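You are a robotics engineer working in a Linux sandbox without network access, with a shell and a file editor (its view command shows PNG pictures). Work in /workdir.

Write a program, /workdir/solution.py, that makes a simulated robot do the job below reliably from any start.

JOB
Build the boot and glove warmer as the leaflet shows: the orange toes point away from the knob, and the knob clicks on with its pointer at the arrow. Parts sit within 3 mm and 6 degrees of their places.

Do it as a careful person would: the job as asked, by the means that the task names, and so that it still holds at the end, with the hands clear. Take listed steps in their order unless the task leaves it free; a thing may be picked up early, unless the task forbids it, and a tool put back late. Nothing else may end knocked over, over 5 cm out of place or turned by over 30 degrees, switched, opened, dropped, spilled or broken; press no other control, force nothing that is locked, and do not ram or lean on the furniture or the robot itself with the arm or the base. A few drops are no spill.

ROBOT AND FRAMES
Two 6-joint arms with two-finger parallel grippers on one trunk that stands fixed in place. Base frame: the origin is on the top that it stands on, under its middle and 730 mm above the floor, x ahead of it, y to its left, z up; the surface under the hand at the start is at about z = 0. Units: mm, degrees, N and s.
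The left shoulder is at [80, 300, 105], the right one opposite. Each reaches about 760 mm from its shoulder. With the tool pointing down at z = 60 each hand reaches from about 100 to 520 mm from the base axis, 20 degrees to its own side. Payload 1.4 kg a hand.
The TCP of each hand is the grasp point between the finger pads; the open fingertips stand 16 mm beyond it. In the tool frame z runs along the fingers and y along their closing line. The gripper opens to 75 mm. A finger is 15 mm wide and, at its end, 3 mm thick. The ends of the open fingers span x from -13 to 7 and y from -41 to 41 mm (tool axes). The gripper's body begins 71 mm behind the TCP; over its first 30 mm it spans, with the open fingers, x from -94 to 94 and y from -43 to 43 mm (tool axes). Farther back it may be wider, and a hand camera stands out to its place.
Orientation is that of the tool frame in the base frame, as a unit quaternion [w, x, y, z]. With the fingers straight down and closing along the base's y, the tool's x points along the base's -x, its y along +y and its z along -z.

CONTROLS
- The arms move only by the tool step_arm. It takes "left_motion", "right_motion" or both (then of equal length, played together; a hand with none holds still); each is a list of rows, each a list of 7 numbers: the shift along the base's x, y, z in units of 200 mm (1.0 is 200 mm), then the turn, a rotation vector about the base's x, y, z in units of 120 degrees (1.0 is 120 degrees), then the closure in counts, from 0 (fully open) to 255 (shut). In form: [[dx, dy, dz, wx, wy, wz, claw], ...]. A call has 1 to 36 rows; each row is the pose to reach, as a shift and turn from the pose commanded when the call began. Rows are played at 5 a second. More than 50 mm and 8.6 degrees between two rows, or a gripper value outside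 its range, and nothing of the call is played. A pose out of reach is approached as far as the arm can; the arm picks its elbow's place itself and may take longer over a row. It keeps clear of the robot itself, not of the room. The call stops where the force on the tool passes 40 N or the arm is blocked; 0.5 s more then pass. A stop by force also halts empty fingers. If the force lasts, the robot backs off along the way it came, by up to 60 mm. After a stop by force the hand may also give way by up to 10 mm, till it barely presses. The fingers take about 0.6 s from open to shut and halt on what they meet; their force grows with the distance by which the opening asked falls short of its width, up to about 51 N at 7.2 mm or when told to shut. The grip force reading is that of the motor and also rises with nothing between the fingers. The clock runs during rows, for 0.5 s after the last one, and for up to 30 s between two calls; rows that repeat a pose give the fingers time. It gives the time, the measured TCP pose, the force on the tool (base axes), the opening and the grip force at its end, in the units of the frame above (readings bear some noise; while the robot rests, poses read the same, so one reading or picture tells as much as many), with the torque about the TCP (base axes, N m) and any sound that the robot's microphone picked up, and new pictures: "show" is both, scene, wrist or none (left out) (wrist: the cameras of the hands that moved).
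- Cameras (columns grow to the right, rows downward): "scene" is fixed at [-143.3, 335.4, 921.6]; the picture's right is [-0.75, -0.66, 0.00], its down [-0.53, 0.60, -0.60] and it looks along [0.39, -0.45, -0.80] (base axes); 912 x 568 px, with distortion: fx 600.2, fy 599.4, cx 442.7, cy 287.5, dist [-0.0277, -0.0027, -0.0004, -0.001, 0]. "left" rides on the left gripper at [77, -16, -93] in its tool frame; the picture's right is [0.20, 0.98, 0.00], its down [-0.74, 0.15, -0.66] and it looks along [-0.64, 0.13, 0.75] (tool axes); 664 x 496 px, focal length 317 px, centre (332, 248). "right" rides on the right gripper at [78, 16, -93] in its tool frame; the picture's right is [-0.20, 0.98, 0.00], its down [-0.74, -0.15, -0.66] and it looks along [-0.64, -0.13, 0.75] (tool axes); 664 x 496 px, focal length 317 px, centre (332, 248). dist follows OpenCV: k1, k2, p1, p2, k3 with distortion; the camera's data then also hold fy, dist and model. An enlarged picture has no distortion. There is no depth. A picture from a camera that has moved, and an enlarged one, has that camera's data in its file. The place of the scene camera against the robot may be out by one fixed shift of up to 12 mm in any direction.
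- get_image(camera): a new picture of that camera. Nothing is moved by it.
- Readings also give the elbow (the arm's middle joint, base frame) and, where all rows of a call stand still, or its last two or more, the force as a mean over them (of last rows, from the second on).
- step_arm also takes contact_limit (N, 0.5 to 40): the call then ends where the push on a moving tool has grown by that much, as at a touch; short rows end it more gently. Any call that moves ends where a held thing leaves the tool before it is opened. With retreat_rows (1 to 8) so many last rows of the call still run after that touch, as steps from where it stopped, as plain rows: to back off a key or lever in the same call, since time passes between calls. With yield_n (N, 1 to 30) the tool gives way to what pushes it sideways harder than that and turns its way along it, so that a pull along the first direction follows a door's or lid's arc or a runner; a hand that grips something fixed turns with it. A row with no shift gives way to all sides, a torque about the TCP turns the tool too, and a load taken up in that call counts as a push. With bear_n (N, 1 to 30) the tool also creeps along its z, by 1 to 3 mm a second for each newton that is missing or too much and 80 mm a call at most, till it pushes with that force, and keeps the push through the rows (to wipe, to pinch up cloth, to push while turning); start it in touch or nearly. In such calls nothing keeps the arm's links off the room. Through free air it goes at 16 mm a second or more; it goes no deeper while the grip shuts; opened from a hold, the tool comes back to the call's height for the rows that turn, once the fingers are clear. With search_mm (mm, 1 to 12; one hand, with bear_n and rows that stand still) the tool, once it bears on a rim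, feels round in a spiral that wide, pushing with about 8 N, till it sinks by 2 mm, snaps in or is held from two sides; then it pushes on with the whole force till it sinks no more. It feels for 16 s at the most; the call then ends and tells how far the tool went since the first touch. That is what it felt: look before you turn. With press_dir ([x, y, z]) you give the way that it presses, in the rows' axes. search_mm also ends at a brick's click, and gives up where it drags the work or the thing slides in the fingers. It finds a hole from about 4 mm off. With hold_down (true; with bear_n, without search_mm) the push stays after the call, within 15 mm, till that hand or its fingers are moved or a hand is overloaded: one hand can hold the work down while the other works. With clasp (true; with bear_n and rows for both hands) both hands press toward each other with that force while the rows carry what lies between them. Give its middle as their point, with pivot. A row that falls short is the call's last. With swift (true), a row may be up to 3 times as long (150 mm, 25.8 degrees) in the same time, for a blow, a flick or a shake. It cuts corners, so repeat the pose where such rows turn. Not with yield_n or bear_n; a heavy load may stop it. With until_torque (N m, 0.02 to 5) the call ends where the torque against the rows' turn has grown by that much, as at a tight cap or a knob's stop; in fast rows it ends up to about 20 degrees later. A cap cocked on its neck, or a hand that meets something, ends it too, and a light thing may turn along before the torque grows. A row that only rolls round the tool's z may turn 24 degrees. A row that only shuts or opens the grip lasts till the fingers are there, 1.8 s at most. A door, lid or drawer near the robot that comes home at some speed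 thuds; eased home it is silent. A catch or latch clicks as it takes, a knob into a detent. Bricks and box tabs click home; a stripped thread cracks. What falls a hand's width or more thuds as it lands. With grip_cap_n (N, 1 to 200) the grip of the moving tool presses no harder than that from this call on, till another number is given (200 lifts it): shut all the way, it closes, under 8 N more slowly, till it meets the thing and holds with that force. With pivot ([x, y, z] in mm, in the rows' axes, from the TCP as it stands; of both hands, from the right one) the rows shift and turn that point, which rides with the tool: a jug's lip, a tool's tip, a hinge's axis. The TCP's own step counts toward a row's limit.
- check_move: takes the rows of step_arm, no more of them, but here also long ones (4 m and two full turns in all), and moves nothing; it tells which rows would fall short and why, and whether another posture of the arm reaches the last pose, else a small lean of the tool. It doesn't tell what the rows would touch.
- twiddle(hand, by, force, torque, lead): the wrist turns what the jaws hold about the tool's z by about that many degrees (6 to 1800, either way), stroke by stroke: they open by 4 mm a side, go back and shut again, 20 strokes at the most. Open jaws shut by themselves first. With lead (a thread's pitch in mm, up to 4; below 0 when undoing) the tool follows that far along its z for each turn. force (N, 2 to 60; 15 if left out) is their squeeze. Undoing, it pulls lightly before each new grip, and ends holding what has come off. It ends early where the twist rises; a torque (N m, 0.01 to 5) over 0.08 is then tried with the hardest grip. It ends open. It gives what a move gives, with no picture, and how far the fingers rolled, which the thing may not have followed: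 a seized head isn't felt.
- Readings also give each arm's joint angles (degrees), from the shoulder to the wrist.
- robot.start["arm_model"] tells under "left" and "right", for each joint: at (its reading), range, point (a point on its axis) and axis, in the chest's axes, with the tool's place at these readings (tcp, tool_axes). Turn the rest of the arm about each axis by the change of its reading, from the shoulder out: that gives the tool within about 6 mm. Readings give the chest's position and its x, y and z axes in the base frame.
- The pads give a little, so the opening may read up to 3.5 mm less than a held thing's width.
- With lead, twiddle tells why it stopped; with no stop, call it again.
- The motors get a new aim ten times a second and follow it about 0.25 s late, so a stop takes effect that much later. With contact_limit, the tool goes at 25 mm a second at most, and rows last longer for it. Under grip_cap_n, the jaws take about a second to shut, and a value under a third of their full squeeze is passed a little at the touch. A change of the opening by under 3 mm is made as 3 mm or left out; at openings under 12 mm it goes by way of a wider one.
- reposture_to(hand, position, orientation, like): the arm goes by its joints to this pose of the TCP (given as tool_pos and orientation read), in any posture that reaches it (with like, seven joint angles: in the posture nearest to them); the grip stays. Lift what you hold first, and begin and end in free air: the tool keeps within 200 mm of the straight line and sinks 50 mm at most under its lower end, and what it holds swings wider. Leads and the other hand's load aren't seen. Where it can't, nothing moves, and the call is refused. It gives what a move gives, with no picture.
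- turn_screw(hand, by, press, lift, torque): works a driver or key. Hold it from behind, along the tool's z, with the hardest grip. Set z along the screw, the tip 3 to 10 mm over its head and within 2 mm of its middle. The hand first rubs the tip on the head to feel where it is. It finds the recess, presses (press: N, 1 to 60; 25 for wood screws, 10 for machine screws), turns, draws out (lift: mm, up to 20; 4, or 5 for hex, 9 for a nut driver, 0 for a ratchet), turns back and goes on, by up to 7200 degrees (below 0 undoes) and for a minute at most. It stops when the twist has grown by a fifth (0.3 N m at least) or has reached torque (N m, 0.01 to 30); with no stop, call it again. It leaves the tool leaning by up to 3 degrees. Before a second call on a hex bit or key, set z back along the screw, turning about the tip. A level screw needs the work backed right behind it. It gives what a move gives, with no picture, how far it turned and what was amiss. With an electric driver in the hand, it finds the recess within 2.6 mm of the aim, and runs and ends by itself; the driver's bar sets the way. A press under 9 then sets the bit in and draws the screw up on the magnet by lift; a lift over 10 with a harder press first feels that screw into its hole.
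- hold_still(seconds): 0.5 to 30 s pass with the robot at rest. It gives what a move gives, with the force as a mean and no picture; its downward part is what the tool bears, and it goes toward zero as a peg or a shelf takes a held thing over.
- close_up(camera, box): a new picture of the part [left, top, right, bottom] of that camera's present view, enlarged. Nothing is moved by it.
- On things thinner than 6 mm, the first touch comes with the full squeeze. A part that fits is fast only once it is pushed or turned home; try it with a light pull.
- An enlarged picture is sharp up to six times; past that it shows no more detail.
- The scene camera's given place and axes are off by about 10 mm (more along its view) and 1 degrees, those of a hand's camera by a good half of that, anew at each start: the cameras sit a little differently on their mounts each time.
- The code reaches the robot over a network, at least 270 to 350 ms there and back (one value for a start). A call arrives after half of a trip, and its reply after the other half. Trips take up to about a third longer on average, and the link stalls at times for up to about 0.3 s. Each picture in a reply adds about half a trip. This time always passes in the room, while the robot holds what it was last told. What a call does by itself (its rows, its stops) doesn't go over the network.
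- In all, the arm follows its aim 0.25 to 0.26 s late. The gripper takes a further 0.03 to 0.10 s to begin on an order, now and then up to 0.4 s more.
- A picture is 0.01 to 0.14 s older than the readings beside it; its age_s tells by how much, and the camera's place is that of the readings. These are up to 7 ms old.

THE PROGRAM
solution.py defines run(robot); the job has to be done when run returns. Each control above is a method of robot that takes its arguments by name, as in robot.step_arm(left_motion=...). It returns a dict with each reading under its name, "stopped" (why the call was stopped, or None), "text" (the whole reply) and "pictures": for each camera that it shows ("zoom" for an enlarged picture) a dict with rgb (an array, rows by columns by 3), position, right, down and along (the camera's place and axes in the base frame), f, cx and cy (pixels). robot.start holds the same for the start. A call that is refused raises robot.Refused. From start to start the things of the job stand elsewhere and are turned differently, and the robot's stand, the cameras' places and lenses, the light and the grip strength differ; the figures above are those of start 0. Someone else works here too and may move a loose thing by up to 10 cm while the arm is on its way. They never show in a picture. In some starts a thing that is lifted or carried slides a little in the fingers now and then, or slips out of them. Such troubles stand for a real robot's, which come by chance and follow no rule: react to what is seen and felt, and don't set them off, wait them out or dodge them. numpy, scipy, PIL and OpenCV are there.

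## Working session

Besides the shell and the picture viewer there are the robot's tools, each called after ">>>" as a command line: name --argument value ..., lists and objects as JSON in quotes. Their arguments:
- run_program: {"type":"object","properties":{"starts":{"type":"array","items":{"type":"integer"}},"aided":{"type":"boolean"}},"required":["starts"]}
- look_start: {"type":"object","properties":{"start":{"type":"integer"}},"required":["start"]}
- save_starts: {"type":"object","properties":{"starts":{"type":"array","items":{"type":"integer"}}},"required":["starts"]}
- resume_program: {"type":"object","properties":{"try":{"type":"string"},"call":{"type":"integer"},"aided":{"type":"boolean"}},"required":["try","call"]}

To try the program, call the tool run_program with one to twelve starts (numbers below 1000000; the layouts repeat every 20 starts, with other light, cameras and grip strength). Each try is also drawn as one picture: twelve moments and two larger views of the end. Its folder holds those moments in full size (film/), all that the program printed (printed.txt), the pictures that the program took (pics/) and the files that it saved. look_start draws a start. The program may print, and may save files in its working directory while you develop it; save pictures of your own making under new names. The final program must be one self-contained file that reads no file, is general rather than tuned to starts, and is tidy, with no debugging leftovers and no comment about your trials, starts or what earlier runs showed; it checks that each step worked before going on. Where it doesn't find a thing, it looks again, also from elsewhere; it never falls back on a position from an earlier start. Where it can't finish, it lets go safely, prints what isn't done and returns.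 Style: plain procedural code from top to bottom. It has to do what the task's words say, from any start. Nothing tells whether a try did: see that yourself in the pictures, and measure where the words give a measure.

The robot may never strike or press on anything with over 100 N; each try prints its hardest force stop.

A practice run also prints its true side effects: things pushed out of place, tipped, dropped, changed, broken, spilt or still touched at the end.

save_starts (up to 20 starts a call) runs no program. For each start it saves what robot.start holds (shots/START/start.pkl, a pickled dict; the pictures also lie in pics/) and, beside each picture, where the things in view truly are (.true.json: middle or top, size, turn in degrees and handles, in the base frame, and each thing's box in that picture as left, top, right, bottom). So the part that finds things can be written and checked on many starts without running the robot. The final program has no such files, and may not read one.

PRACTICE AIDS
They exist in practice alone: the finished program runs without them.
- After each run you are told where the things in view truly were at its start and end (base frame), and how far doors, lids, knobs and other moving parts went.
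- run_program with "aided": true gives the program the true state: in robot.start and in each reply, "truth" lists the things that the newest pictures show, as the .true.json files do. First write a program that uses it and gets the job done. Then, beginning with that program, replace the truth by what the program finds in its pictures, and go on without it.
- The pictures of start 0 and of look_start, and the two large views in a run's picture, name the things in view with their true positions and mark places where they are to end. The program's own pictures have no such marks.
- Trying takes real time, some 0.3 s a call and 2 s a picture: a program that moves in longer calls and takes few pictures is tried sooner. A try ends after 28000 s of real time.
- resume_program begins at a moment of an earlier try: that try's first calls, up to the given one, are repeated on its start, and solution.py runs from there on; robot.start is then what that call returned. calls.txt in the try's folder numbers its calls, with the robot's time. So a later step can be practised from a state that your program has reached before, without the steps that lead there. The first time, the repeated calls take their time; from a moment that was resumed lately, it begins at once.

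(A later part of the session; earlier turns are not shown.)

```bash
cd /workdir && sed -n 1,215p src/f_task.py
```

```text
# ---------------------------------------------------------------- choosing how to hold a part
# A hold is the tool's pose in the part's frame. For each kind of part, in the leaflet's order: its holds with
# their widths and penalties, the turns that leave it the same, how deep it goes onto its seats, those seats
# in the base's frame, and the pushes that are tried to get it home.

def grips(frame, width, sides, tilts, back=0.0, rise=0.0, penalty=0.0):
    """Holds across the frame's y, from these sides and at these tilts, with the TCP so far short of its origin."""
    leaning = shift(0, 0, rise * np.cos(np.radians(tilts))) @ rot_y(-np.array(tilts))
    holds = frame @ rot_z(np.array(sides))[:, None] @ leaning @ TOOL_DOWN @ shift(0, 0, -back)
    return [(hold, width, penalty) for hold in holds.reshape(-1, 4, 4)]


def part_facts(holds, turns, depth, seats, pushes=(10, 16)):
    holds, widths, penalties = map(np.array, zip(*holds))
    return SimpleNamespace(holds=holds, widths=widths, penalties=penalties, turns=rot_z(np.array(turns)),
                           depth=depth, seats=seats, pushes=pushes)


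def seats_at(places, height):
    return [shift(x, y, height) for x, y in places]


AROUND, TILTS = np.arange(0, 360, 15), np.r_[-180:-48:12, -48:72:6, 72:180:12]
PARTS = {
    'filter': part_facts(grips(shift(0, 0, 61), 12, [90], np.r_[-36:70:6])
                         + grips(shift(0, 0, 55), 30, [0], [-108, -90, -72, -60, -54, -48, 48, 54, 60, 72, 90, 108], 13),
                         [0, 180], 40, [shift(SLOT_X, 0, 20)], (16, 22, 28, 30)),
    'knob': part_facts(grips(shift(0, 0, 9), 30, AROUND, TILTS, 8, 3), [0], 11.5,
                       [shift(SHAFT_X, 0, DECK) @ rot_z(180)], (16, 22, 28, 30)),
    'short tube': part_facts(grips(shift(0, 0, 50), 42, [0], TILTS), AROUND, 18, seats_at(FRONT_SEATS + REAR_SEATS, DECK)),
    'glove nozzle': part_facts(grips(shift(0, 0, 20), 42, [0], TILTS), AROUND, 18, seats_at(FRONT_SEATS, DECK + 70)),
    'long tube': part_facts(grips(shift(0, 0, 72), 42, [0], TILTS), AROUND, 18, seats_at(REAR_SEATS, DECK + 70)),
    'boot nozzle': part_facts(grips(shift(0, 0, 36), 42, [0, 180], TILTS)
                              + grips(shift(25, 0, 42), 42, [0, 180], TILTS, penalty=8)
                              + grips(shift(42, 0, 47), 42, [0, 180], TILTS, penalty=16)
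                              + grips(shift(-12, 0, 46), 42, [0, 180], TILTS, penalty=12)
                              + grips(shift(0, 0, 12), 42, [0, 180], [-138, -132, -126, 126, 132, 138], penalty=8)
                              + grips(shift(0, 0, 28) @ rot_x(90), 56, [0, 180], np.r_[-180:180:6], 9),
                              [0], 18, seats_at(REAR_SEATS, DECK + 170)),
}
HOVER = 18


def opening_for(width, margin=3):
    return min(width + 10 + 4 * margin, 75)


def station_costs(job, hand, kind, places, holds, widths, scene, margin=3, sink=0):
    """For each place of a part and each hold, the cost of working there and the best pose of the tool.

    To push, the arm must be free to aim so many mm lower without meeting its own post.
    """
    part = PARTS[kind]
    tools = np.array(places)[:, None, None] @ part.turns[:, None] @ holds
    costs = np.full(tools.shape[:3], np.inf)
    for width in set(widths):
        chosen = (abs(tools[..., 2, 1]) < 0.14) & (tools[..., 2, 2] < -0.3) & (widths == width)
        stops, balls = shift(0, 0, [[0], [part.depth + HOVER]]) @ tools[chosen], hand_balls(hand, opening_for(width, margin))
        costs[chosen] = stop_costs(job, hand, stops, balls, scene, margin)
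        if sink:
            empty = SimpleNamespace(bodies=[], fields=[], other_q=scene.other_q)
            costs[chosen] += np.minimum(stop_costs(job, hand, shift(0, 0, -sink) @ stops[:1], balls, empty, 0) / 2, 12)
    costs += 0.02 * lean(tools @ TOOL_DOWN) + (25 if sink else 5) * np.maximum(tools[..., 2, 0], 0)
    return costs.min(1), np.take_along_axis(tools, costs.argmin(1)[:, None, :, None, None], 1)[:, 0]


def seat_costs(job, hand, kind, holds, widths, margin=3):
    seats, scene = thing_pose(job.state, job.base) @ np.array(job.seats[kind]), surroundings(job, hand, parked=True)
    return station_costs(job, hand, kind, seats, holds, widths, scene, margin, 0.6 * PARTS[kind].pushes[-1])


def later_scene(job, hand, kind, but=None):
    """The surroundings as they will be once all parts up to this kind are fitted."""
    scene, kinds = surroundings(job, hand, but, parked=True), list(PARTS)
    scene.bodies += [(SHAPES[fitted], thing_pose(job.state, job.base) @ seat)
                     for fitted in kinds[:kinds.index(kind) + 1] for seat in job.seats[fitted]]
    return scene


def hemmed_in(job, thing):
    """Whether no hand will get at this part when its turn comes, as the warmer grows beside it."""
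    part, place = PARTS[thing.kind], thing_pose(job.state, thing)
    return all(station_costs(job, hand, thing.kind, [place], part.holds, part.widths,
                             later_scene(job, hand, thing.kind, thing))[0].min() == np.inf for hand in SIDE)


def free_places(job, kind, stances):
    """A choice of poses in which a part could be stood on the table or, from a fallen stance, be laid there.

    With each pose comes the spot where the part then rests: its x, y, heading and stance.
    """
    form, scene, places, spots = SHAPES[kind], surroundings(job, 'left', parked=True), [], []
    scene.bodies.append((STAND, np.eye(4)))
    laid = [stance for stance in stances if stance[2, 2] < 0.9]
    if laid:
        laid += resting(kind, rot_y([20, 93, 108])) if kind == 'knob' else STANCES[kind][1:2]
    for stance in [np.eye(4)] + laid:
        x, y, turn, roll = job.random.uniform((90, -480, 0, 0), (440, 480, 360, 360 * form.round), (900, 4)).T
        radius = np.linalg.norm(apply(stance, form.points)[:, :2], axis=1).max()
        free = np.flatnonzero(room_around(scene, np.c_[x, y, np.full(len(x), 10)], False) > radius + 22)
        settled = min(STANCES[kind], key=lambda other: abs(other - stance).sum())
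        for k in free[:60 if form.round and stance[2, 2] == 1 else 400]:
            places.append(shift(x[k], y[k], 0) @ rot_z(turn[k]) @ stance @ rot_z(roll[k]))
            spots.append((x[k], y[k], turn[k], settled))
    return np.array(places), spots


def costs_to_go(job, kind, places):
    """What it costs to bring the part home, if need be by way of these places: from each hold, and from each place."""
    part, there, from_hold = PARTS[kind], {}, {}
    for hand in SIDE:
        there[hand] = station_costs(job, hand, kind, places, part.holds, part.widths, later_scene(job, hand, kind))[0]
        from_hold[hand] = seat_costs(job, hand, kind, part.holds, part.widths)[0].min(0)
    for _ in range(4):
        from_place = np.min([(there[hand] + from_hold[hand] + part.penalties).min(1) for hand in SIDE], axis=0) + 10
        from_hold = {hand: np.minimum(from_hold[hand], (there[hand] + from_place[:, None]).min(0)) for hand in SIDE}
    return from_hold, from_place


def choose_pick(job, things):
    """Among things of one kind: the thing, hand, hold, width and margin that lead to a seat most easily."""
    kind, options = things[0].kind, []
    part = PARTS[kind]
    ahead = {hand: seat_costs(job, hand, kind, part.holds, part.widths)[0].min(0) for hand in SIDE}
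    for margin, enough in ((3, 28), (3, np.inf), (0, np.inf)):
        for hand in SIDE:
            for thing in things:
                place, scene = thing_pose(job.state, thing), surroundings(job, hand, thing, parked=True)
                costs, tools = station_costs(job, hand, kind, [place], part.holds, part.widths, scene, margin)
                costs = costs[0] + part.penalties + ahead[hand] + thing.failures * job.random.uniform(5, 7, len(part.holds))
                best = costs.argmin()
                options.append((costs[best], thing, hand, inverse(place) @ tools[0, best], part.widths[best], margin))
        cost, *choice = min(options, key=lambda option: option[0])
        if cost < enough:
            return choice
        ahead = costs_to_go(job, kind, free_places(job, kind, [thing.stance for thing in things])[0])[0]
    for thing in things:
        forget(job, thing)
    raise Trouble(f'no hand can take a {kind}')


def choose_seat(job):
    """The number of the seat that the held part gets to best, and its pose there; or None if it has to be held anew."""
    held = job.held
    costs, tools = seat_costs(job, held.hand, held.kind, inverse(held.pose)[None], np.array([held.width]), 0.5)
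    return (costs.argmin(), tools[costs.argmin(), 0] @ held.pose) if costs.min() < 50 and held.failures < 2 else None


def choose_place(job):
    """The pose on the table from which the held part is best taken again, and the spot where it will rest."""
    held, scene = job.held, surroundings(job, job.held.hand, parked=True)
    places, spots = free_places(job, held.kind, [held.stance])
    costs, tools = station_costs(job, held.hand, held.kind, places, inverse(held.pose)[None], np.array([held.width]), scene, 0.5)
    costs = costs[:, 0] + np.minimum(costs_to_go(job, held.kind, places)[1], 400)
    if costs.min() == np.inf:
        raise Trouble(f'there is no place to put the {held.kind}')
    return tools[costs.argmin(), 0] @ held.pose, spots[costs.argmin()]


# ---------------------------------------------------------------- handling a part

def standoff(job, hand, kind, place, tool):
    """A height over a grip at which the fingers clear the part, or as near to that as the arm can."""
    least = PARTS[kind].depth + HOVER
    heights = np.linspace(least, max(least, apply(place, SHAPES[kind].points)[:, 2].max() - tool[2, 3] + 36), 8)
    within = joint_room(joints_for(job.state, hand, shift(0, 0, heights) @ tool)) > 2
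    return heights[within].max(initial=least)


def draw_back(job, hand, kind, place, width):
    """Open the fingers and lift them clear of the part at this place."""
    job.held, job.opening[hand], job.gripping[hand] = None, opening_for(width), False
    stay(job, hand, 3)
    tool = hand_pose(job, hand)
    slide(job, hand, shift(0, 0, standoff(job, hand, kind, place, tool)) @ tool, 15)


def pick(job, thing, hand, hold, width, margin):
    """Take a thing, unless it is no longer where it was or the fingers don't close on it as they should."""
    kind, planned = thing.kind, thing_pose(job.state, thing)
    height = standoff(job, hand, kind, planned, planned @ hold)
    thing.failures += 1
    job.opening[hand], job.gripping[hand] = opening_for(width, margin), False
    travel(job, hand, joints_for(job.state, hand, shift(0, 0, height) @ planned @ hold))
    for height in (height - 18, 0):
        seen = look(job, hand).seen
        if thing not in seen or max(gap(planned, thing_pose(job.state, thing))) > 12:
            thing.unsure |= thing not in seen
            return
        reach(job, hand, shift(0, 0, height) @ thing_pose(job.state, thing) @ hold, 1.5, 15)
    look(job, hand)
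    place = thing_pose(job.state, thing)
    slip = to_twist(inverse(hand_pose(job, hand)) @ place @ hold) * (1, 0, 1, 0, 1, 0)
    job.gripping[hand] = True
    if not -4.5 < stay(job, hand, 5)[hand + '_grip_width'] - width < 2:
        draw_back(job, hand, kind, place, width)
        return
    job.held = SimpleNamespace(kind=kind, hand=hand, width=width, pose=from_twist(slip) @ inverse(hold),
                               unslipped=inverse(hold), seen=False, stance=thing.stance, failures=0)
    job.opening[hand] = width
    if thing.extras:
        thing.kind, thing.stance, thing.extras, thing.unsure = 'rest', np.eye(4), [], False
    elif thing in job.things:
        job.things.remove(thing)
    slide(job, hand, shift(0, 0, PARTS[kind].depth + HOVER) @ hand_pose(job, hand), 12)
    look(job, hand)


def bring(job, goal, within, step=10):
    """Move the held part in a straight line to this pose."""
    reach(job, job.held.hand, goal @ inverse(job.held.pose), within, step, job.held.pose[:3, 3])


def carry(job, goal):
    travel(job, job.held.hand, joints_for(job.state, job.held.hand, goal @ inverse(job.held.pose)))
```

```bash
cd /workdir && sed -n 215,430p src/f_task.py
```

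```text
    travel(job, job.held.hand, joints_for(job.state, job.held.hand, goal @ inverse(job.held.pose)))
    look(job, job.held.hand)


def press(job, force, rows, **options):
    """Push the held part straight down."""
    stay(job, job.held.hand, rows, bear_n=force, press_dir=[0, 0, -1], **options)


def set_down(job, goal, spot):
    """Put the held part on the table."""
    held = job.held
    carry(job, shift(0, 0, PARTS[held.kind].depth + HOVER) @ goal)
    bring(job, shift(0, 0, 8) @ goal, 1.5)
    look(job, held.hand)
    bring(job, shift(0, 0, 2) @ goal, 1.5, 4)
    press(job, 2, 6)
    thing = add_thing(job, held.kind, *spot, (3, 3, 3))
    thing.unsure = False
    job.things.append(thing)
    draw_back(job, held.hand, held.kind, goal, held.width)
    look(job, held.hand)


def twisted(kind, error):
    return abs(heading(error)) if len(PARTS[kind].turns) <= 2 else 0


def push_home(job, seat):
    """Line the held part up over its seat, given in the base's frame, and push it on. Returns whether it is home."""
    held, part = job.held, PARTS[job.held.kind]

    def above(height):
        return thing_pose(job.state, job.base) @ shift(0, 0, height) @ seat

    def error():
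        return inverse(above(0)) @ held_pose(job)

    def height():
        return error()[2, 3]

    planned = above(0)
    carry(job, above(part.depth + HOVER))
    for _ in range(4):
        if job.base.unsure or gap(planned, above(0))[0] > 12 or not held.seen:
            return False
        bring(job, above(part.depth + 7), 1.2)
        look(job, held.hand)
        bring(job, above(part.depth + 3), 0.8, 3)
        job.heard = ''
        press(job, 8, 9)
        if height() > part.depth - 3:
            press(job, 12, 5, search_mm=3)
        for force in part.pushes:
            home = 'snap' in job.heard if held.kind == 'knob' else height() < (0 if held.kind == 'filter' else 1.5)
            if not home and -5 < height() < part.depth - 3:
                press(job, force, 8)
        press(job, 1, 10)
        measure_held(job, take_view(job, held.hand))
        if -5 < height() < 3 and (held.kind != 'knob' or 'snap' in job.heard):
            if twisted(held.kind, error()) > 2.5:
                slide(job, held.hand, held_pose(job) @ rot_z(-heading(error())) @ inverse(held.pose))
            return True
        slide(job, held.hand, shift(0, 0, part.depth + 10 - height()) @ hand_pose(job, held.hand), 6)
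        look(job, held.hand)
    return False


def check_seat(job, kind, seat, view):
    """See that a part is on its seat, from this view or else from others. If it isn't, its seat is open again."""
    for _ in range(3):
        error = measure_seated(job, view, kind, seat) if view else None
        if error is not None and error[2, 3] < 3 and lean(error) < 5 and twisted(kind, error) < 5:
            return
        view = look_at(job, apply(thing_pose(job.state, job.base) @ seat, SHAPES[kind].middle))
    job.base.extras = [body for body in job.base.extras if body[1] is not seat]
    job.done.remove(kind)
    job.seats[kind].append(seat)
    place = thing_pose(job.state, job.base) @ seat
    job.hints.append(place[:3, 3])
    if error is not None:
        place = place @ error
        job.things.append(add_thing(job, kind, *place[:2, 3], heading(place), shift(0, 0, place[2, 3]), (2, 2, 3)))
    raise Trouble(f'the {kind} is not on its seat')


# ---------------------------------------------------------------- the job

SURVEY = np.array([[-14.0, -43, 111, 82, 107, -88], [14, -25, 119, 40, 25, 106], [19, -21, 116, 66, 33, 101],
                   [-64, -8, 97, 55, 51, 99], [-89, -40, 113, 82, 67, 105], [-130, -29, 101, 81, 57, 112]])


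def study_survey(job, views):
    """Calibrate on these views and find in them as many of the things as they show."""
    for hand in SIDE:
        own = [view for view in views if view.hand == hand]
        for view in own:
            calibrate_on_fingers(job, view)
        job.charts[hand] = colour_chart(table_colour(job, own))
    for _ in range(2):
        job.bare[:] = False
        for view in views:
            study(job, view)


def survey(job):
    """Look over the whole table with both hands, from high above everything on it."""
    views = []
    for hand in SIDE:
        x, y, _ = tool_pose(hand, job.q[hand])[:3, 3]
        raised = shift(x, y, 200) @ rot_z(SIDE[hand] * job.q[hand][0]) @ rot_y(-22) @ TOOL_DOWN
        follow(job, hand, [solve_joints(hand, raised)])
        for q in SURVEY:
            follow(job, hand, [q])
            views.append(take_view(job, hand))
    study_survey(job, views)


def next_things(job, kind):
    """The parts to choose from: those of this kind, but first any that should be moved out of the warmer's way."""
    for thing in job.things:
        if thing.kind in PARTS and not thing.checked:
            thing.checked = True
            if hemmed_in(job, thing):
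                return [thing]
    return [thing for thing in job.things if thing.kind == kind]


def fit_on_seat(job, number, goal):
    """Put the held part on the seat with this number, where it has this pose, and let go of it."""
    held, seat = job.held, inverse(thing_pose(job.state, job.base)) @ goal
    if not push_home(job, seat):
        held.failures += 1
        return
    del job.seats[held.kind][number]
    job.done.append(held.kind)
    job.base.extras.append((SHAPES[held.kind], seat))
    draw_back(job, held.hand, held.kind, goal, held.width)
    check_seat(job, held.kind, seat, look(job, held.hand))


def advance(job, kind):
    """Take the next step with a part of this kind."""
    find_all(job)
    if job.held is None:
        pick(job, *choose_pick(job, next_things(job, kind)))
    elif job.held.kind == kind and (seat := choose_seat(job)):
        fit_on_seat(job, *seat)
    else:
        set_down(job, *choose_place(job))


def install(job, kind):
    """Fill all the seats for one kind of part."""
    troubles = 0
    for _ in range(18 + 6 * len(job.seats[kind])):
        if not job.seats[kind]:
            return
        try:
            advance(job, kind)
        except Trouble as trouble:
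            print(f'{kind}: {trouble}')
            troubles += 1
        if troubles > 8:
            break
    raise Failure(f'a {kind} could not be fitted')


def new_job(robot):
    job = SimpleNamespace(robot=robot, state=np.tile(ARM_MEAN, 2), spread=np.diag(np.tile(ARM_SPREAD, 2) ** 2),
                          things=[], base=None, held=None, done=[], charts={}, bare=np.zeros(MAP_CELLS, bool),
                          play={hand: np.zeros(6) for hand in SIDE}, opening=dict.fromkeys(SIDE, 75.0),
                          gripping=dict.fromkeys(SIDE, False), seats={kind: list(part.seats) for kind, part in PARTS.items()},
                          refused={hand: np.zeros((0, 6)) for hand in SIDE}, hints=[], searched=np.zeros(MAP_CELLS), heard='',
                          random=np.random.default_rng(0))
    note_reply(job, robot.start)
    return job


def let_go(job):
    """Put down the held part: on a free place if the arm gets there, else on whatever is under it."""
    try:
        set_down(job, *choose_place(job))
    except Trouble:
        if job.held:
            for _ in range(4):
                press(job, 2, 25)
            draw_back(job, job.held.hand, job.held.kind, held_pose(job), job.held.width)


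def clear_hands(job):
    """Leave both hands empty and away from the warmer."""
    for _ in range(3):
        try:
            if job.held:
                let_go(job)
            for hand in SIDE:
                travel(job, hand, PARKED)
            return
        except Trouble as trouble:
            print(f'Clearing the hands: {trouble}')


def run(robot):
    job = new_job(robot)
    try:
        survey(job)
        for kind in PARTS:
            install(job, kind)
    except (Failure, Trouble, np.linalg.LinAlgError) as reason:
        print(f'Stopped: {reason}')
    clear_hands(job)
    unfitted = [f'{len(seats)} x {kind}' for kind, seats in job.seats.items() if seats]
    print('Not fitted: ' + ', '.join(unfitted) if unfitted else 'The warmer is built.')
```

```bash
cd /workdir && cat src/e_motion.py
```

```text
# ---------------------------------------------------------------- keeping clear
# The moving arm is covered by balls (x, y, z, radius). The robot won't let them enter certain zones round its
# stand and its upper arms; each zone is a rounded box (pose, half sizes, radius) in the frame of the readings.

FINGER_BALLS = [(3, 2, 11, 6), (4, 4, -4, 6.5), (-10, 2, 7, 6.5), (2, 9, -27, 9), (-32, 5, -24, 13),
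                (1, 17, -53, 12), (-45, 13, -55, 17), (-82, 16, -58, 14)]
BODY_BALLS = [(x, y, -81, 20) for x in (-6, -90) for y in (-22, 22)] + [(-44, 0, -115, 36), (-44, 0, -150, 33)]
ARM_BALLS = [(1, (0, 0, z), 46) for z in (110, 160, 210, 264)] + [(2, (x, 0, 55), 44) for x in (20, 75, 130, 185)] + [
    (3, (0, 0, 0), 48), (4, (0, 0, 0), 48)]
STAND_ZONES = [(shift(61, y, 0), (31, 106, 56), 0) for y in (300, -300)] + [
    (shift(-3, 0, 0), (0, 11, 30), 40), (shift(-80, 0, 322) @ rot_y(-19), (0, 0, 255), 20)]
ARM_ZONES = [(shift(-4, 0, 16), (4, 2, 22), 44), (shift(0, 0, 130), (4, 5, 130), 28)]
FOREIGN_HEIGHTS = (125, 200, 280)
PARKED = np.array([-95.0, 0, 80, 64, 90, 0])


def hand_balls(hand, opening):
    camera = [(81, 18 * SIDE[hand], -100, 17), (89, 19 * SIDE[hand], -112, 17), (45, 10 * SIDE[hand], -102, 13)]
    fingers = [(x, s * (opening / 2 + y), z, r) for x, y, z, r in FINGER_BALLS for s in (1, -1)]
    return np.array(fingers + camera + BODY_BALLS)


def held_balls(held):
    """Balls that cover the part in the hand, in the tool's frame."""
    form = SHAPES[held.kind]
    radius = (form.high - form.low).min() / 2
    spans = [np.linspace(low + radius, high - radius, 1 + int((high - low - 2 * radius) / radius + 0.9))
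             for low, high in zip(form.low, form.high)]
    centres = np.stack(np.meshgrid(*spans), axis=-1).reshape(-1, 3)
    return np.c_[apply(held.pose, centres), np.full(len(centres), 1.3 * radius)]


def holds_part(job, hand):
    return job.held is not None and job.held.hand == hand


def moving_balls(job, hand):
    balls = hand_balls(hand, job.opening[hand])
    return np.vstack([balls, held_balls(job.held)]) if holds_part(job, hand) else balls


def foreign_map(job):
    """Cells taken by wide things that are no part of the job: where no table was seen and no part stands."""
    unknown = ~job.bare & (MAP_POINTS[..., 0] > 170) & ~footprints(table_bodies(job, doubtful=False), 8)
    unknown = cv2.morphologyEx(unknown.astype(np.uint8), cv2.MORPH_CLOSE, np.ones((5, 5)))
    return cv2.morphologyEx(unknown, cv2.MORPH_OPEN, np.ones((25, 25))) > 0


def surroundings(job, hand, but=None, parked=False):
    """What this arm has to keep clear of. Foreign things are taken to be the taller the farther off they are."""
    other_q = PARKED if parked else job.q[OTHER[hand]]
    bodies = table_bodies(job, but) + (placed(thing_pose(job.state, but), but.extras) if but else [])
    bodies.append((shape(arm_shape(true_links(job.state, OTHER[hand], other_q), True).pieces[2:]), np.eye(4)))
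    foreign = foreign_map(job)
    free = [~foreign | (MAP_POINTS[..., 0] < start) for start in (0, 485, 530)]
    fields = [CELL * np.minimum(cv2.distanceTransform(cells.astype(np.uint8), cv2.DIST_L2, 5), 999) for cells in free]
    return SimpleNamespace(bodies=bodies, fields=fields, other_q=other_q)


def room_around(scene, points, table=True):
    """Distance from each point to the nearest obstacle, correct up to some 100 mm."""
    cells = cells_of(points)
    room = points[:, 2].copy() if table else np.full(len(points), 999.0)
    for field, height in zip(scene.fields, FOREIGN_HEIGHTS):
        room = np.minimum(room, np.hypot(field[cells], np.maximum(points[:, 2] - height, 0)))
    tree = cKDTree(points, balanced_tree=False, compact_nodes=False)
    for form, T in scene.bodies:
        for part in form.pieces:
            near = np.array(tree.query_ball_point(apply(T, part.centre), part.radius + 90), int)
            near = near[np.linalg.norm(points[near] - apply(T, part.centre), axis=1) - part.radius < room[near]]
            beyond = apply(inverse(T), points[near]).astype(np.float32) @ FACETS.T.astype(np.float32)
            room[near] = np.minimum(room[near], (beyond - part.reach.astype(np.float32)).max(1, initial=-99))
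    return room


def room_to_zones(zones, frame, points):
    gaps = []
    for T, half, radius in zones:
        beyond = abs(apply(inverse(frame @ T), points)) - half
        gaps.append(np.linalg.norm(np.maximum(beyond, 0), axis=-1) + np.minimum(beyond.max(-1), 0) - radius)
    return np.min(gaps, axis=0)


def clearances(job, hand, q, balls, scene, reserve=4):
    """Gap to the nearest obstacle for each row of joint readings and each ball of the hand and the arm."""
    def centres(links):
        return np.concatenate([apply(links[-1], balls[:, :3])] + [apply(links[link], [at]) for link, at, _ in ARM_BALLS], axis=1)

    links = link_poses(hand, q)
    read, other = centres(links), link_poses(OTHER[hand], scene.other_q)
    room = np.minimum(room_to_zones(STAND_ZONES, np.eye(4), read), room_to_zones(ARM_ZONES, other[1], read))
    room[:, :len(balls)] = np.minimum(room[:, :len(balls)], room_to_zones(ARM_ZONES, links[1], read[:, :len(balls)]))
    room = np.minimum(room - reserve, room_around(scene, centres(true_links(job.state, hand, q)).reshape(-1, 3)).reshape(room.shape))
    return room - np.r_[balls[:, 3], [radius for _, _, radius in ARM_BALLS]]


def refused(job, hand, q):
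    """Whether these joint readings are close to some that the arm has failed to reach."""
    return np.any(np.abs(q[..., None, :] - job.refused[hand]).max(-1) < 6, axis=-1)


def refuse(job, hand, q):
    job.refused[hand] = np.vstack([job.refused[hand], q])
    raise Trouble(f'the {hand} arm was held up on its way')


def stop_costs(job, hand, stops, balls, scene, margin):
    """Cost of each series of tool poses, given along the first axis; infinite where one can't be taken."""
    q = joints_for(job.state, hand, stops)
    room = np.where(refused(job, hand, q), -99, joint_room(q)).min(0)
    costs = np.full(room.shape, np.inf)
    fine = room > margin
    if fine.any():
        gaps = clearances(job, hand, q[:, fine].reshape(-1, 6), balls, scene, 1.5 * margin)
        gaps = gaps.reshape(len(stops), fine.sum(), -1).min(0)
        twisted = np.abs(q[0][fine][:, 4:] - (90, 0)) @ (0.012, 0.005)
        costs[fine] = np.where(gaps.min(1) > margin - 3, 3 * np.exp(-gaps / 7).sum(1) + 4 * np.exp(-room[fine] / 5) + twisted, np.inf)
    return costs


def raised_joints(job, hand, q, rise):
    """The same hand position higher up, with the fingers leaning outward as far as that takes."""
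    T = true_tool(job.state, hand, q)
    outward = rot_z(SIDE[hand] * q[0])
    leaning = outward @ rot_y(-np.arange(0, 70, 5)) @ inverse(outward)
    options = joints_for(job.state, hand, shift(*T[:3, 3] + (0, 0, rise)) @ leaning @ shift(*-T[:3, 3]) @ T)
    return options[joint_room(options) > 2][:1]


def find_route(job, hand, goal):
    """Joint readings from the present ones to the goal, between which the arm can move evenly."""
    start, scene = job.q[hand], surroundings(job, hand)
    balls = moving_balls(job, hand)
    nodes = [start, goal] + [q for end in (start, goal) for rise in (50, 120, 210) for q in raised_joints(job, hand, end, rise)]
    for share in (0, 0.5, 1):
        turn, *_, roll = start + share * (goal - start)
        nodes.append(np.array([turn, -15, 95, 60, 90, roll]))
    random = np.random.default_rng(0)
    for _ in range(3):
        points = np.array(nodes[:2] + [q for q in nodes[2:] if not refused(job, hand, q)])
        first, second = np.triu_indices(len(points), 1)
        legs = points[first] + np.linspace(0, 1, 26)[:, None, None] * (points[second] - points[first])
        gaps = clearances(job, hand, legs.reshape(-1, 6), balls, scene).reshape(*legs.shape[:2], -1)
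        allowed = np.minimum(gaps[[0, -1], 0].min(0) - 2, 4)
        tools = true_tool(job.state, hand, legs)
        lengths = np.sum(np.tensordot((1, 3), gap(tools[1:], tools[:-1]), 1), axis=0)
        graph = np.zeros((len(points), len(points)))
        graph[first, second] = (40 + lengths) * (1 + 25 * np.exp(-gaps.min(2) / 12).mean(0)) * np.all(gaps > allowed, axis=(0, 2))
        previous = dijkstra(graph, False, 1, return_predecessors=True)[1]
        if previous[0] >= 0:
            route = [0]
            while route[-1] != 1:
                route.append(previous[route[-1]])
            return points[route]
        guesses = points[random.integers(len(points), size=60)] + random.normal(size=(60, 6)) * (15, 15, 15, 20, 20, 30)
        guesses = guesses[joint_room(guesses) > 2]
        nodes += list(guesses[np.argsort(-clearances(job, hand, guesses, balls, scene).min(1))[:8]])
    raise Trouble(f'the {hand} arm has no clear way')


# ---------------------------------------------------------------- moving and looking

def note_reply(job, reply):
    job.reply = reply
    job.q = {hand: read_joints(reply, hand) for hand in SIDE}
    return reply


def play_rows(job, hand, poses, **options):
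    """One call that takes the tool's pose reading through these poses."""
    now = tool_pose(hand, job.q[hand])
    shifts = (poses[:, :3, 3] - now[:3, 3]) / 200
    turns = Rotation.from_matrix(poses[:, :3, :3] @ now[:3, :3].T).as_rotvec(degrees=True) / 120
    closure = 255 if job.gripping[hand] else round(255 * (1 - job.opening[hand] / 75))
    rows = np.c_[shifts, turns, np.full(len(poses), closure)].tolist()
    try:
        reply = note_reply(job, job.robot.step_arm(**{hand + '_motion': rows}, **options))
    except job.robot.Refused as refusal:
        raise Trouble(f'a move of the {hand} arm was refused: {refusal}') from refusal
    job.heard += str(reply.get('heard', ''))
    if job.held and reply[job.held.hand + '_grip_width'] < job.held.width - 6:
        job.hints.append(held_pose(job)[:3, 3])
        kind, job.held = job.held.kind, None
        raise Trouble(f'the {kind} slipped out of the fingers')
    return reply


def stay(job, hand, rows, **options):
    return play_rows(job, hand, np.array([tool_pose(hand, job.q[hand])] * rows), **options)


def follow(job, hand, route):
    """Move evenly in the joints from each set of readings to the next."""
    job.play[hand] = np.zeros(6)
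    for goal in route:
        fine = tool_pose(hand, np.linspace(job.q[hand], goal, 41))
        distance, angle = gap(fine[1:], fine[:-1])
        steps = int(40 * max(distance.max() / 40, angle.max() / 7.5)) + 1
        poses = tool_pose(hand, np.linspace(job.q[hand], goal, steps + 1)[1:])
        for chunk in np.array_split(poses, 1 + (steps - 1) // 22):
            if play_rows(job, hand, chunk)['stopped'] or gap(tool_pose(hand, job.q[hand]), chunk[-1])[0] > 25:
                refuse(job, hand, goal)


def travel(job, hand, goal):
    """Go to these joint readings by a clear way, with the other arm parked."""
    for arm, q in ((OTHER[hand], PARKED), (hand, goal)):
        if abs(job.q[arm] - q).max() > (8 if arm != hand else 0.3):
            follow(job, arm, find_route(job, arm, q)[1:])


def hand_pose(job, hand):
    return true_tool(job.state, hand, job.q[hand] + job.play[hand])


def held_pose(job):
    return hand_pose(job, job.held.hand) @ job.held.pose


def slide(job, hand, T, step=20, **options):
    """Move the tool in a straight line to the true pose T, by so many mm a row."""
    q = joints_for(job.state, hand, T) - job.play[hand]
    if joint_room(q) < -1.5:
        raise Trouble(f'a pose is out of the {hand} arm\'s reach')
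    now = tool_pose(hand, job.q[hand])
    twist = to_twist(inverse(now) @ tool_pose(hand, q))
    steps = min(36, 1 + int(max(np.linalg.norm(twist[:3]) / step, np.linalg.norm(twist[3:]) / 5)))
    return play_rows(job, hand, now @ from_twist(np.linspace(0, 1, steps + 1)[1:, None] * twist), **options)


def reach(job, hand, T, within, step, point=(0, 0, 0)):
    """Slide the tool to the pose T and correct it until this point of it is so near its place."""
    for _ in range(5):
        slide(job, hand, T, step)
        now = hand_pose(job, hand)
        if np.linalg.norm((apply(now, point) - apply(T, point)) * (1, 1, 0.4)) < within and gap(now, T)[1] < 0.5 + within:
            return
    if gap(now, T)[0] > 5:
        refuse(job, hand, joints_for(job.state, hand, T))


def take_view(job, hand):
    return make_view(stay(job, hand, 1, show='wrist')['pictures'][hand], job.reply, hand)


def look(job, hand):
    """Take a picture with this hand and study it."""
    view = take_view(job, hand)
    if holds_part(job, hand):
        measure_held(job, view)
    view.seen = study(job, view)
    job.play[hand] = view.q - job.q[hand]
    return view


def look_at(job, spot):
    """Look steeply down at a point from close by, with the hand that can do so best."""
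    count, options = 1500, []
    turns = rot_z(job.random.uniform(0, 360, count)) @ rot_x(job.random.uniform(-30, 30, count)) @ rot_y(
        job.random.uniform(-10, 50, count)) @ TOOL_DOWN
    sights = np.c_[job.random.uniform((-0.65, -0.45), (0.65, -0.3), (count, 2)), np.ones(count)]
    for hand in SIDE:
        targets = apply(true_mount(job.state, hand), sights * job.random.uniform(200, 270, (count, 1)))
        tools = shift(*(spot - np.einsum('nij,nj->ni', turns[:, :3, :3], targets)).T) @ turns
        rays = apply(tools, MOUNT[hand][:3, 3]) - spot
        slant = np.degrees(np.arccos(rays[:, 2] / np.linalg.norm(rays, axis=1)))
        costs = stop_costs(job, hand, tools[None], moving_balls(job, hand), surroundings(job, hand, parked=True), 6)
        costs += 0.1 * slant + 0.2 * np.maximum(175 - tools[:, 2, 3], 0)
        if holds_part(job, hand):
            costs += np.where(abs(sights[:, 0]) > 0.5, 3 + 0.2 * np.maximum(215 - tools[:, 2, 3], 0), np.inf)
        options.append((costs.min(), hand, tools[costs.argmin()]))
    cost, hand, tool = min(options, key=lambda option: option[0])
    if cost == np.inf:
        return None
    if not holds_part(job, hand):
        job.opening[hand], job.gripping[hand] = 75, False
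    travel(job, hand, joints_for(job.state, hand, tool))
    return look(job, hand)


def likeliest_spot(job):
    """Where to search next: near where a thing was last known, else where no table was seen amid bare table."""
    x, y = MAP_POINTS[..., 0], MAP_POINTS[..., 1]
    promise = 0.2 + 60 * ~job.bare * cv2.blur(job.bare.astype(float), (41, 41)) ** 2
    for hint in job.hints:
        promise += 100 * np.exp(-np.hypot(x - hint[0], y - hint[1]) / 60) + 4 * (np.hypot(x - hint[0], y - hint[1]) < 300)
    promise *= (x > -80) & (x < 560) & (abs(y) < 820) & ~footprints(table_bodies(job) + [(STAND, np.eye(4))], 6)
    best = cv2.GaussianBlur(promise * np.where(foreign_map(job), 0.02, 1) * 0.05 ** job.searched, (0, 0), 6).argmax()
    job.searched += np.hypot(x - x.flat[best], y - y.flat[best]) < 40
    return np.array([x.flat[best], y.flat[best], 25])


def find_all(job):
    """Look round until every thing is surely placed."""
    for _ in range(40):
        if not any(missing(job, kind) > 0 for kind in NEEDED):
            job.hints, job.searched[:] = [], 0
            job.base = next(thing for thing in job.things if thing.kind == 'base')
            return
        doubtful = next((thing for thing in job.things if thing.unsure and thing.eye is not None), None)
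        if doubtful is None:
            view = look_at(job, likeliest_spot(job))
            job.searched += view.covered if view else 0
            continue
        look_at(job, middle_of(job, doubtful))
        if doubtful.unsure and doubtful is job.base:
            job.hints.append(middle_of(job, doubtful))
            doubtful.eye = None
        elif doubtful.unsure and doubtful in job.things:
            forget(job, doubtful)
    raise Failure('not found: ' + ', '.join(kind for kind in NEEDED if missing(job, kind) > 0))
```

```bash
cd /workdir && cat src/d_detect.py
```

```text
# ---------------------------------------------------------------- finding things by colour
# Maps are seen from above: rows run along x and columns along y.

CELL, MAP_CORNER, MAP_CELLS = 3.0, np.array([-180.0, -930.0]), (310, 620)
MAP_POINTS = np.dstack([*np.meshgrid(*(MAP_CORNER[k] + CELL * np.arange(MAP_CELLS[k]) for k in (0, 1)), indexing='ij'),
                        np.zeros(MAP_CELLS)])
# Colours relative to the table's, from shade to highlight, as logarithms: brightness, red / green, green / blue.
PALETTE = {'table': [(-0.9, 0.08, 0.09), (-0.45, 0.05, 0.06), (-0.1, 0.01, 0.02), (0.15, -0.01, -0.03), (0.3, -0.03, -0.06)],
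           'pale': [(-0.75, -0.05, -0.13), (-0.15, -0.05, -0.15), (0.45, -0.07, -0.2)],
           'black': [(-2.9, -0.04, -0.12), (-1.6, -0.03, -0.13), (-0.95, -0.06, -0.18)],
           'blue': [(-1.4, -0.22, -0.34), (-0.9, -0.24, -0.38), (-0.4, -0.23, -0.37), (-0.15, -0.2, -0.3)],
           'orange': [(-1.6, 0.74, 0.4), (-0.75, 0.72, 0.46), (-0.45, 0.57, 0.39), (-0.15, 0.42, 0.31), (0.1, 0.3, 0.18)],
           'yellow': [(-1.2, 0.24, 0.75), (-0.45, 0.15, 0.82), (-0.15, 0.06, 0.76), (0.2, 0.01, 0.5)],
           'brown': [(-1.8, 0.28, 0.25), (-0.45, 0.26, 0.19)],
           'red': [(-1.6, 1.2, -0.25), (-0.7, 1.1, -0.25), (-0.3, 0.8, -0.2), (0, 0.45, -0.17)],
           'navy': [(-2.2, -0.4, -0.6), (-0.7, -0.5, -0.7)]}
NEEDED = {'base': 1, 'filter': 1, 'knob': 1, 'short tube': 4, 'glove nozzle': 2, 'long tube': 2, 'boot nozzle': 2}
NEAR = 330


def from_above(view, camera, image, height):
    """The picture as it falls on a level plane, with zeros where the view doesn't reach."""
    points = apply(inverse(camera), MAP_POINTS + (0, 0, height))
    pixels = project(view, points)
    return sample(image, pixels) * (in_picture(view, pixels, 1) & (points[..., 2] > 20)).reshape(
        MAP_CELLS + (1,) * (image.ndim - 2))


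def shades(rgb):
    """Brightness and two hues, all as logarithms."""
    logs = np.log(rgb + 14)
    return np.stack([logs.mean(-1) / 2, logs[..., 0] - logs[..., 1], logs[..., 1] - logs[..., 2]], axis=-1)


def table_colour(job, views):
    """The commonest light, warm colour in front of the robot, as it would be without overexposure."""
    pixels = []
    for view in views:
        camera = view_camera(job, view)
        image = view.image * (silhouette(view, placed(inverse(camera), robot_bodies(job, view))) == 0)[..., None]
        pixels.append(from_above(view, camera, image, 0)[60:190:2, 110:510:2].reshape(-1, 3))
    pixels = np.vstack(pixels)
    hues = shades(pixels)[:, 1:]
    pixels = pixels[(pixels.mean(1) > 60) & (abs(hues[:, 0] - 0.1) < 0.2) & (abs(hues[:, 1] - 0.25) < 0.2)]
    if len(pixels) < 500:
        raise Failure('the table is not to be seen')
    red, green, blue = np.log(pixels + 4).T
    yellowness = np.median((green - blue)[green <= max(np.log(254), np.percentile(green, 30))])
    alike = abs(green - blue - yellowness - 0.02) < 0.06
    redness = np.median((red - green)[alike & (red <= max(np.log(254), np.percentile(red[alike], 3)))])
    return np.exp(np.median(blue[alike]) + np.array([yellowness + redness, yellowness, 0])) - 4


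def colour_chart(table):
    """For a grid of 64 x 64 x 64 colours, how well each one suits each line of the palette. White is not table."""
    grid = shades(np.stack(np.meshgrid(*[np.arange(2, 256, 4, dtype=np.float32)] * 3, indexing='ij'), axis=-1))
    distances = []
    for line in map(np.array, PALETTE.values()):
        light = np.arange(line[0, 0], line[-1, 0] + 0.01, 0.08)
        red, green = np.interp(light, line[:, 0], line[:, 1]), np.interp(light, line[:, 0], line[:, 2])
        logs = light[:, None] + np.c_[2 * red + green, green - red, -red - 2 * green] / 3
        samples = shades(np.clip((table + 4) * np.exp(logs) - 4, 0, 255)).astype(np.float32)
        distances.append(np.min([np.linalg.norm(grid - colour, axis=-1) for colour in samples], axis=0))
    distances[0] += np.maximum(np.arange(2, 256, 4) - 230, 0) / 200
    weights = np.exp(-np.array(distances) / 0.035)
    return dict(zip(PALETTE, weights / (weights.sum(0) + np.exp(-0.28 / 0.035))))


def colour_masks(view, chart):
    red, green, blue = np.moveaxis(np.clip(view.image / 4, 0, 63).astype(int), -1, 0)
    return {colour: suits[red, green, blue].astype(np.float32) for colour, suits in chart.items()}


def fill(canvas, pixels):
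    corners = cv2.convexHull((np.clip(pixels, -5000, 5000) * 16).astype(np.int32))
    cv2.fillConvexPoly(canvas, corners, 1, cv2.LINE_8, 4)


def disc(radius):
    return cv2.getStructuringElement(cv2.MORPH_ELLIPSE, (2 * radius + 1,) * 2)


def cells_of(points):
    """Index into a map for these points."""
    return tuple(np.clip(np.round((points[..., :2] - MAP_CORNER) / CELL).astype(int), 0, np.array(MAP_CELLS) - 1).T)


def footprints(bodies, margin):
    """Map of the cells under these bodies, or within so many cells of them."""
    covered = np.zeros(MAP_CELLS, np.uint8)
    for form, T in bodies:
        for part in form.pieces:
            fill(covered, (apply(T, part.points)[:, 1::-1] - MAP_CORNER[::-1]) / CELL)
    return cv2.dilate(covered, disc(margin)) > 0


def silhouette(view, bodies):
    """Mask of the pixels covered by bodies that are given in the camera's frame."""
    canvas = np.zeros(view.image.shape[:2], np.uint8)
    for form, T in bodies:
        for part in form.pieces:
            points = apply(T, part.points)
            if points[:, 2].max() > 20:
                fill(canvas, project(view, points[points[:, 2] > -20]))
    return canvas


def evidence_for(job, view, colours):
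    """1 where the view shows these colours unexplained, -1 where it shows table, 0 where it can't tell."""
    bodies = robot_bodies(job, view) + held_bodies(job, view) + table_bodies(job, doubtful=False)
    alike = [body for body in bodies if set(body[0].colours) & set(colours)]
    explained = cv2.dilate(silhouette(view, placed(inverse(view_camera(job, view)), alike)), np.ones((5, 5)))
    return sum(view.masks[colour] for colour in colours) * (explained == 0) - view.masks['table']


def match_shadow(evidence, height, eye, points, play):
    """Slide the outline of some clouds of points over a map of evidence. Returns the best score and the shift to it."""
    cells = [((eye + (cloud - eye) * ((eye[2] - height) / (eye[2] - cloud[:, 2:])))[:, :2] - MAP_CORNER) / CELL
             for cloud in points]
    low, high = np.vstack(cells).min(0).astype(int) - 5, np.vstack(cells).max(0).astype(int) + 6
    if np.any(low < play) or np.any(high + play > MAP_CELLS):
        return 0, np.zeros(2)
    inside = np.zeros(high - low, np.float32)
    for cloud in cells:
        fill(inside, (cloud - low)[:, ::-1])
    ring = cv2.dilate(inside, np.ones((7, 7))) - inside
    inside = cv2.erode(inside, np.ones((2, 2)))
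    window = evidence[low[0] - play:high[0] + play, low[1] - play:high[1] + play]
    filled = cv2.matchTemplate(np.maximum(window, window / 2), inside / inside.sum(), cv2.TM_CCORR)
    around = cv2.matchTemplate(window, ring / ring.sum(), cv2.TM_CCORR)
    scores = np.maximum(filled, 0) ** 0.7 * np.maximum(-around, 0) ** 0.3
    return scores.max(), (np.array(np.unravel_index(scores.argmax(), scores.shape)) - play) * CELL


def candidates(job, view, kind):
    """Places where the colours suggest a thing of this kind, as (score, kind, stance, middle, heading)."""
    form, camera, found = SHAPES[kind], view_camera(job, view), []
    evidence, eye = evidence_for(job, view, form.colours), camera[:3, 3]
    size, play = (40, 20) if kind == 'base' else (7, 8)
    least = {'base': 0.35, 'filter': 0.35, 'knob': 0.25}.get(kind, 0.5)
    for stance in STANCES[kind][:None if job.base else 1]:
        middle = apply(stance, form.middle)
        if eye[2] < 2 * middle[2] + 50:
            continue
        clouds = [apply(shift(*-middle[:2], 0) @ stance @ T, part.points[::1 + len(part.points) // 200])
                  for body, T in [(form, np.eye(4))] + extras_of(job, kind, stance) for part in body.pieces]
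        above = from_above(view, camera, evidence, middle[2])
        if stance is STANCES['knob'][0]:
            pointers = cv2.dilate(from_above(view, camera, view.masks['red'], 18), disc(4))
            above = np.where(pointers > 0.5, 1, above)
        density = cv2.GaussianBlur(cv2.blur(np.maximum(above, 0), (size, size)), (0, 0), 1.5)
        density *= np.sqrt(np.maximum(cv2.blur(np.maximum(-above, 0), (size + 30, size + 30)) - 0.1, 0))
        density *= np.linalg.norm(MAP_POINTS[..., :2] - eye[:2], axis=2) < min(520, 2 * (eye[2] - middle[2]))
        density *= (MAP_POINTS[..., 0] > -90) & (MAP_POINTS[..., 0] < 620)
        for _ in range(40):
            row, column = np.unravel_index(density.argmax(), MAP_CELLS)
            if density[row, column] < 0.18:
                break
            cv2.circle(density, (int(column), int(row)), play + 2, 0, -1)
            trials = []
            for turn in [0] if headless(kind, stance) else range(0, 360, 15):
                T = shift(*MAP_POINTS[row, column]) @ rot_z(turn)
                score, move = match_shadow(above, middle[2], eye, [apply(T, cloud) for cloud in clouds], play)
                trials.append((score, turn, *(T[:2, 3] + move)))
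            _, turn, x, y = max(trials)
            T = shift(x, y, 0) @ rot_z(turn)
            score, move = match_shadow(above, middle[2], eye, [apply(T, cloud) for cloud in clouds], play)
            if score > least:
                found.append((score, kind, stance, (x, y) + move, turn))
    return found


def missing(job, kind):
    """How many things of this kind are yet to be found."""
    known = sum(thing.kind == kind and not thing.unsure for thing in job.things)
    return NEEDED[kind] - known - job.done.count(kind) - (job.held is not None and job.held.kind == kind)


def plausible(kind, stance, view, fit):
    """Whether enough of a candidate's edges are there and, on a knob's top, the pointer only if it stands upright."""
    if fit.share < 0.65 or fit.count <= {'base': 150, 'knob': 16}.get(kind, 25):
        return False
    if kind == 'knob' and headless(kind, stance):
        return (pointer_angle(view, fit.pose @ inverse(stance)) is None) == (stance[2, 2] < 0)
    return True


def confirm(job, view, rivals):
    """Of rival candidates for one place, enter as a thing the one whose edges are best seen in the picture."""
    before, things = (job.state, job.spread, view.q), job.things
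    job.things = [thing for thing in things if not thing.unsure]
    trials = []
    for score, kind, stance, middle, turn in rivals:
        upright = stance[2, 2] > 0.9
        for turn in (turn,) if headless(kind, stance) else (turn, turn + 180):
            x, y = middle - apply(rot_z(turn) @ stance, SHAPES[kind].middle)[:2]
            thing = add_thing(job, kind, x, y, turn, stance, (40, 40, 20))
            fit = measure_thing(job, view, thing, (8, 8, 8, 2, 2, 6) if upright else (8, 8, 8, 5, 5, 5))
            if plausible(kind, stance, view, fit) and absorb(job, view, fit):
                in_sight, coloured, _ = appearance(job, view, thing)
                thing.eye = view_camera(job, view)[:3, 3]
                thing.unsure = np.linalg.norm(fit.pose[:3, 3]) > NEAR or in_sight < 0.6 or fit.share < 0.8
                if coloured > 0.4:
                    trials.append((fit.share + 0.3 * score + 0.05 * upright, thing, job.state, job.spread, view.q))
            job.state, job.spread, view.q = before
    job.things = things
    if not trials:
        return
    _, thing, job.state, job.spread, view.q = max(trials, key=lambda trial: trial[0])
    for old in things:
        if old.kind == thing.kind and old.unsure and (old is job.base or apart(job, old, thing) < 45):
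            old.slot, old.stance, old.eye, old.unsure = thing.slot, thing.stance, thing.eye, thing.unsure
            old.extras = old.extras if old is job.base else thing.extras
            return
    job.things.append(thing)


def middle_of(job, thing):
    return apply(thing_pose(job.state, thing), SHAPES[thing.kind].middle)


def apart(job, thing, other):
    return np.linalg.norm((middle_of(job, thing) - middle_of(job, other))[:2])


def detect(job, view, seen):
    """Look for the things that are still missing; kinds of like colour compete for each place."""
    wanted = {colour for kind in NEEDED if missing(job, kind) > 0 for colour in SHAPES[kind].colours}
    found = [option for kind in NEEDED if wanted & set(SHAPES[kind].colours) for option in candidates(job, view, kind)]
    known = [thing for thing in job.things if thing not in seen]
    found.sort(key=lambda option: -option[0])
    while found:
        score, kind, _, middle, _ = found[0]
        alike = [option[1] == kind and option[0] > 0.75 * score and np.linalg.norm(option[3] - middle) < 25 for option in found]
        taken = [body for thing in job.things if not thing.unsure or thing not in known for body in thing_bodies(job, thing)]
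        if missing(job, kind) > 0 and not footprints(taken, 2)[cells_of(middle)]:
            confirm(job, view, [option for option, rival in zip(found, alike) if rival][:8])
        found = [option for option, rival in zip(found, alike) if not rival]


def appearance(job, view, thing):
    """How much of a thing should be in sight, and how far the view shows its colours there, or the table's."""
    bodies = placed(inverse(view_camera(job, view)), thing_bodies(job, thing))
    points = np.vstack([apply(T, part.samples) for form, T in bodies for part in form.pieces])
    clear = points[(points[:, 2] > 20) & (np.linalg.norm(points, axis=1) < 640) & in_picture(view, project(view, points))]
    clear = clear[~hidden_by(screens_of(job, view, thing), np.zeros(3), clear, 1.0)]
    if len(clear) < 8:
        return 0, 0, 0
    columns, rows = np.round(project(view, clear)).astype(int).T
    own = sum(view.masks[colour][rows, columns].mean() for colour in {c for form, _ in bodies for c in form.colours})
    return len(clear) / len(points), own, view.masks['table'][rows, columns].mean()


def loosened(job, hand, thing):
    """The state's covariance if this thing may have been nudged or, for the base, the arm's calibration be astray."""
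    doubts = np.zeros(len(job.state))
    doubts[thing.slot] = 5, 5, 0 if headless(thing.kind, thing.stance) else 3
    if thing is job.base:
        doubts[ARM_STATE[hand]][:24] = 0.6 * ARM_SPREAD[:24]
    return job.spread + np.diag(doubts ** 2)


def track(job, view, thing):
    """Measure a known thing again. Returns whether it was seen in its place."""
    in_sight, coloured, bare = appearance(job, view, thing)
    if not in_sight:
        return False
    eye, spread = view_camera(job, view)[:3, 3], job.spread
    near = np.linalg.norm(middle_of(job, thing) - eye) < NEAR
    for least_share, least_count in [(0.6, 16), (0.8, 30)][:1 + near]:
        fit = measure_thing(job, view, thing)
        convincing = fit.share > least_share and fit.count > least_count and coloured > 0.35
        if (convincing or fit.share > 0.85 and fit.count > 35) and absorb(job, view, fit):
            if fit.share > 0.75 and (near or thing.eye is None or np.linalg.norm(eye - thing.eye) > 60):
                thing.unsure = False
            if thing.kind == 'knob' and thing.stance[2, 2] > 0.9:
                job.state[thing.slot][2] += pointer_angle(view, fit.pose) or 0
            return True
        job.spread = loosened(job, view.hand, thing)
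    job.spread = spread
    if thing is job.base:
        thing.unsure |= in_sight > 0.3
    elif in_sight > 0.5 and coloured < 0.5:
        thing.unsure = True
        if bare > 0.7:
            forget(job, thing)
    return False


def forget(job, thing):
    job.hints.append(middle_of(job, thing))
    job.things.remove(thing)


def map_table(job, view):
    """Note where the view shows bare table, and what else it shows from near."""
    camera = view_camera(job, view)
    unhidden = 1 - silhouette(view, placed(inverse(camera), robot_bodies(job, view)[:1]))
    bare = cv2.erode((view.masks['table'] > 0.25).astype(np.float32), np.ones((3, 3))) * unhidden
    slope = np.linalg.norm(MAP_POINTS[..., :2] - camera[:2, 3], axis=2) / camera[2, 3]
    job.bare |= (slope < 2) & (cv2.blur(from_above(view, camera, bare, 0), (3, 3)) > 0.95)
    view.covered = cv2.erode(from_above(view, camera, unhidden, 15) * (slope < 1), disc(6))


def study(job, view):
    """Take in all that a view shows of the table. Returns the things that were seen."""
    view.masks = colour_masks(view, job.charts[view.hand])
    job.spread = job.spread + np.diag(([0.04 ** 2] * 6 + [0] * 24) * 2 + [0.1 ** 2] * (len(job.state) - 60))
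    seen = [thing for thing in sorted(job.things, key=lambda thing: thing.kind != 'base')
            if thing.kind in NEEDED and track(job, view, thing)]
    detect(job, view, seen)
    for number, thing in list(enumerate(job.things))[::-1]:
        twin = any(other.kind == thing.kind and apart(job, thing, other) < 25 for other in job.things[:number])
        if twin or thing.unsure and missing(job, thing.kind) <= 0:
            job.things.remove(thing)
    map_table(job, view)
    view.masks, view.slopes = None, {}
    return seen
```

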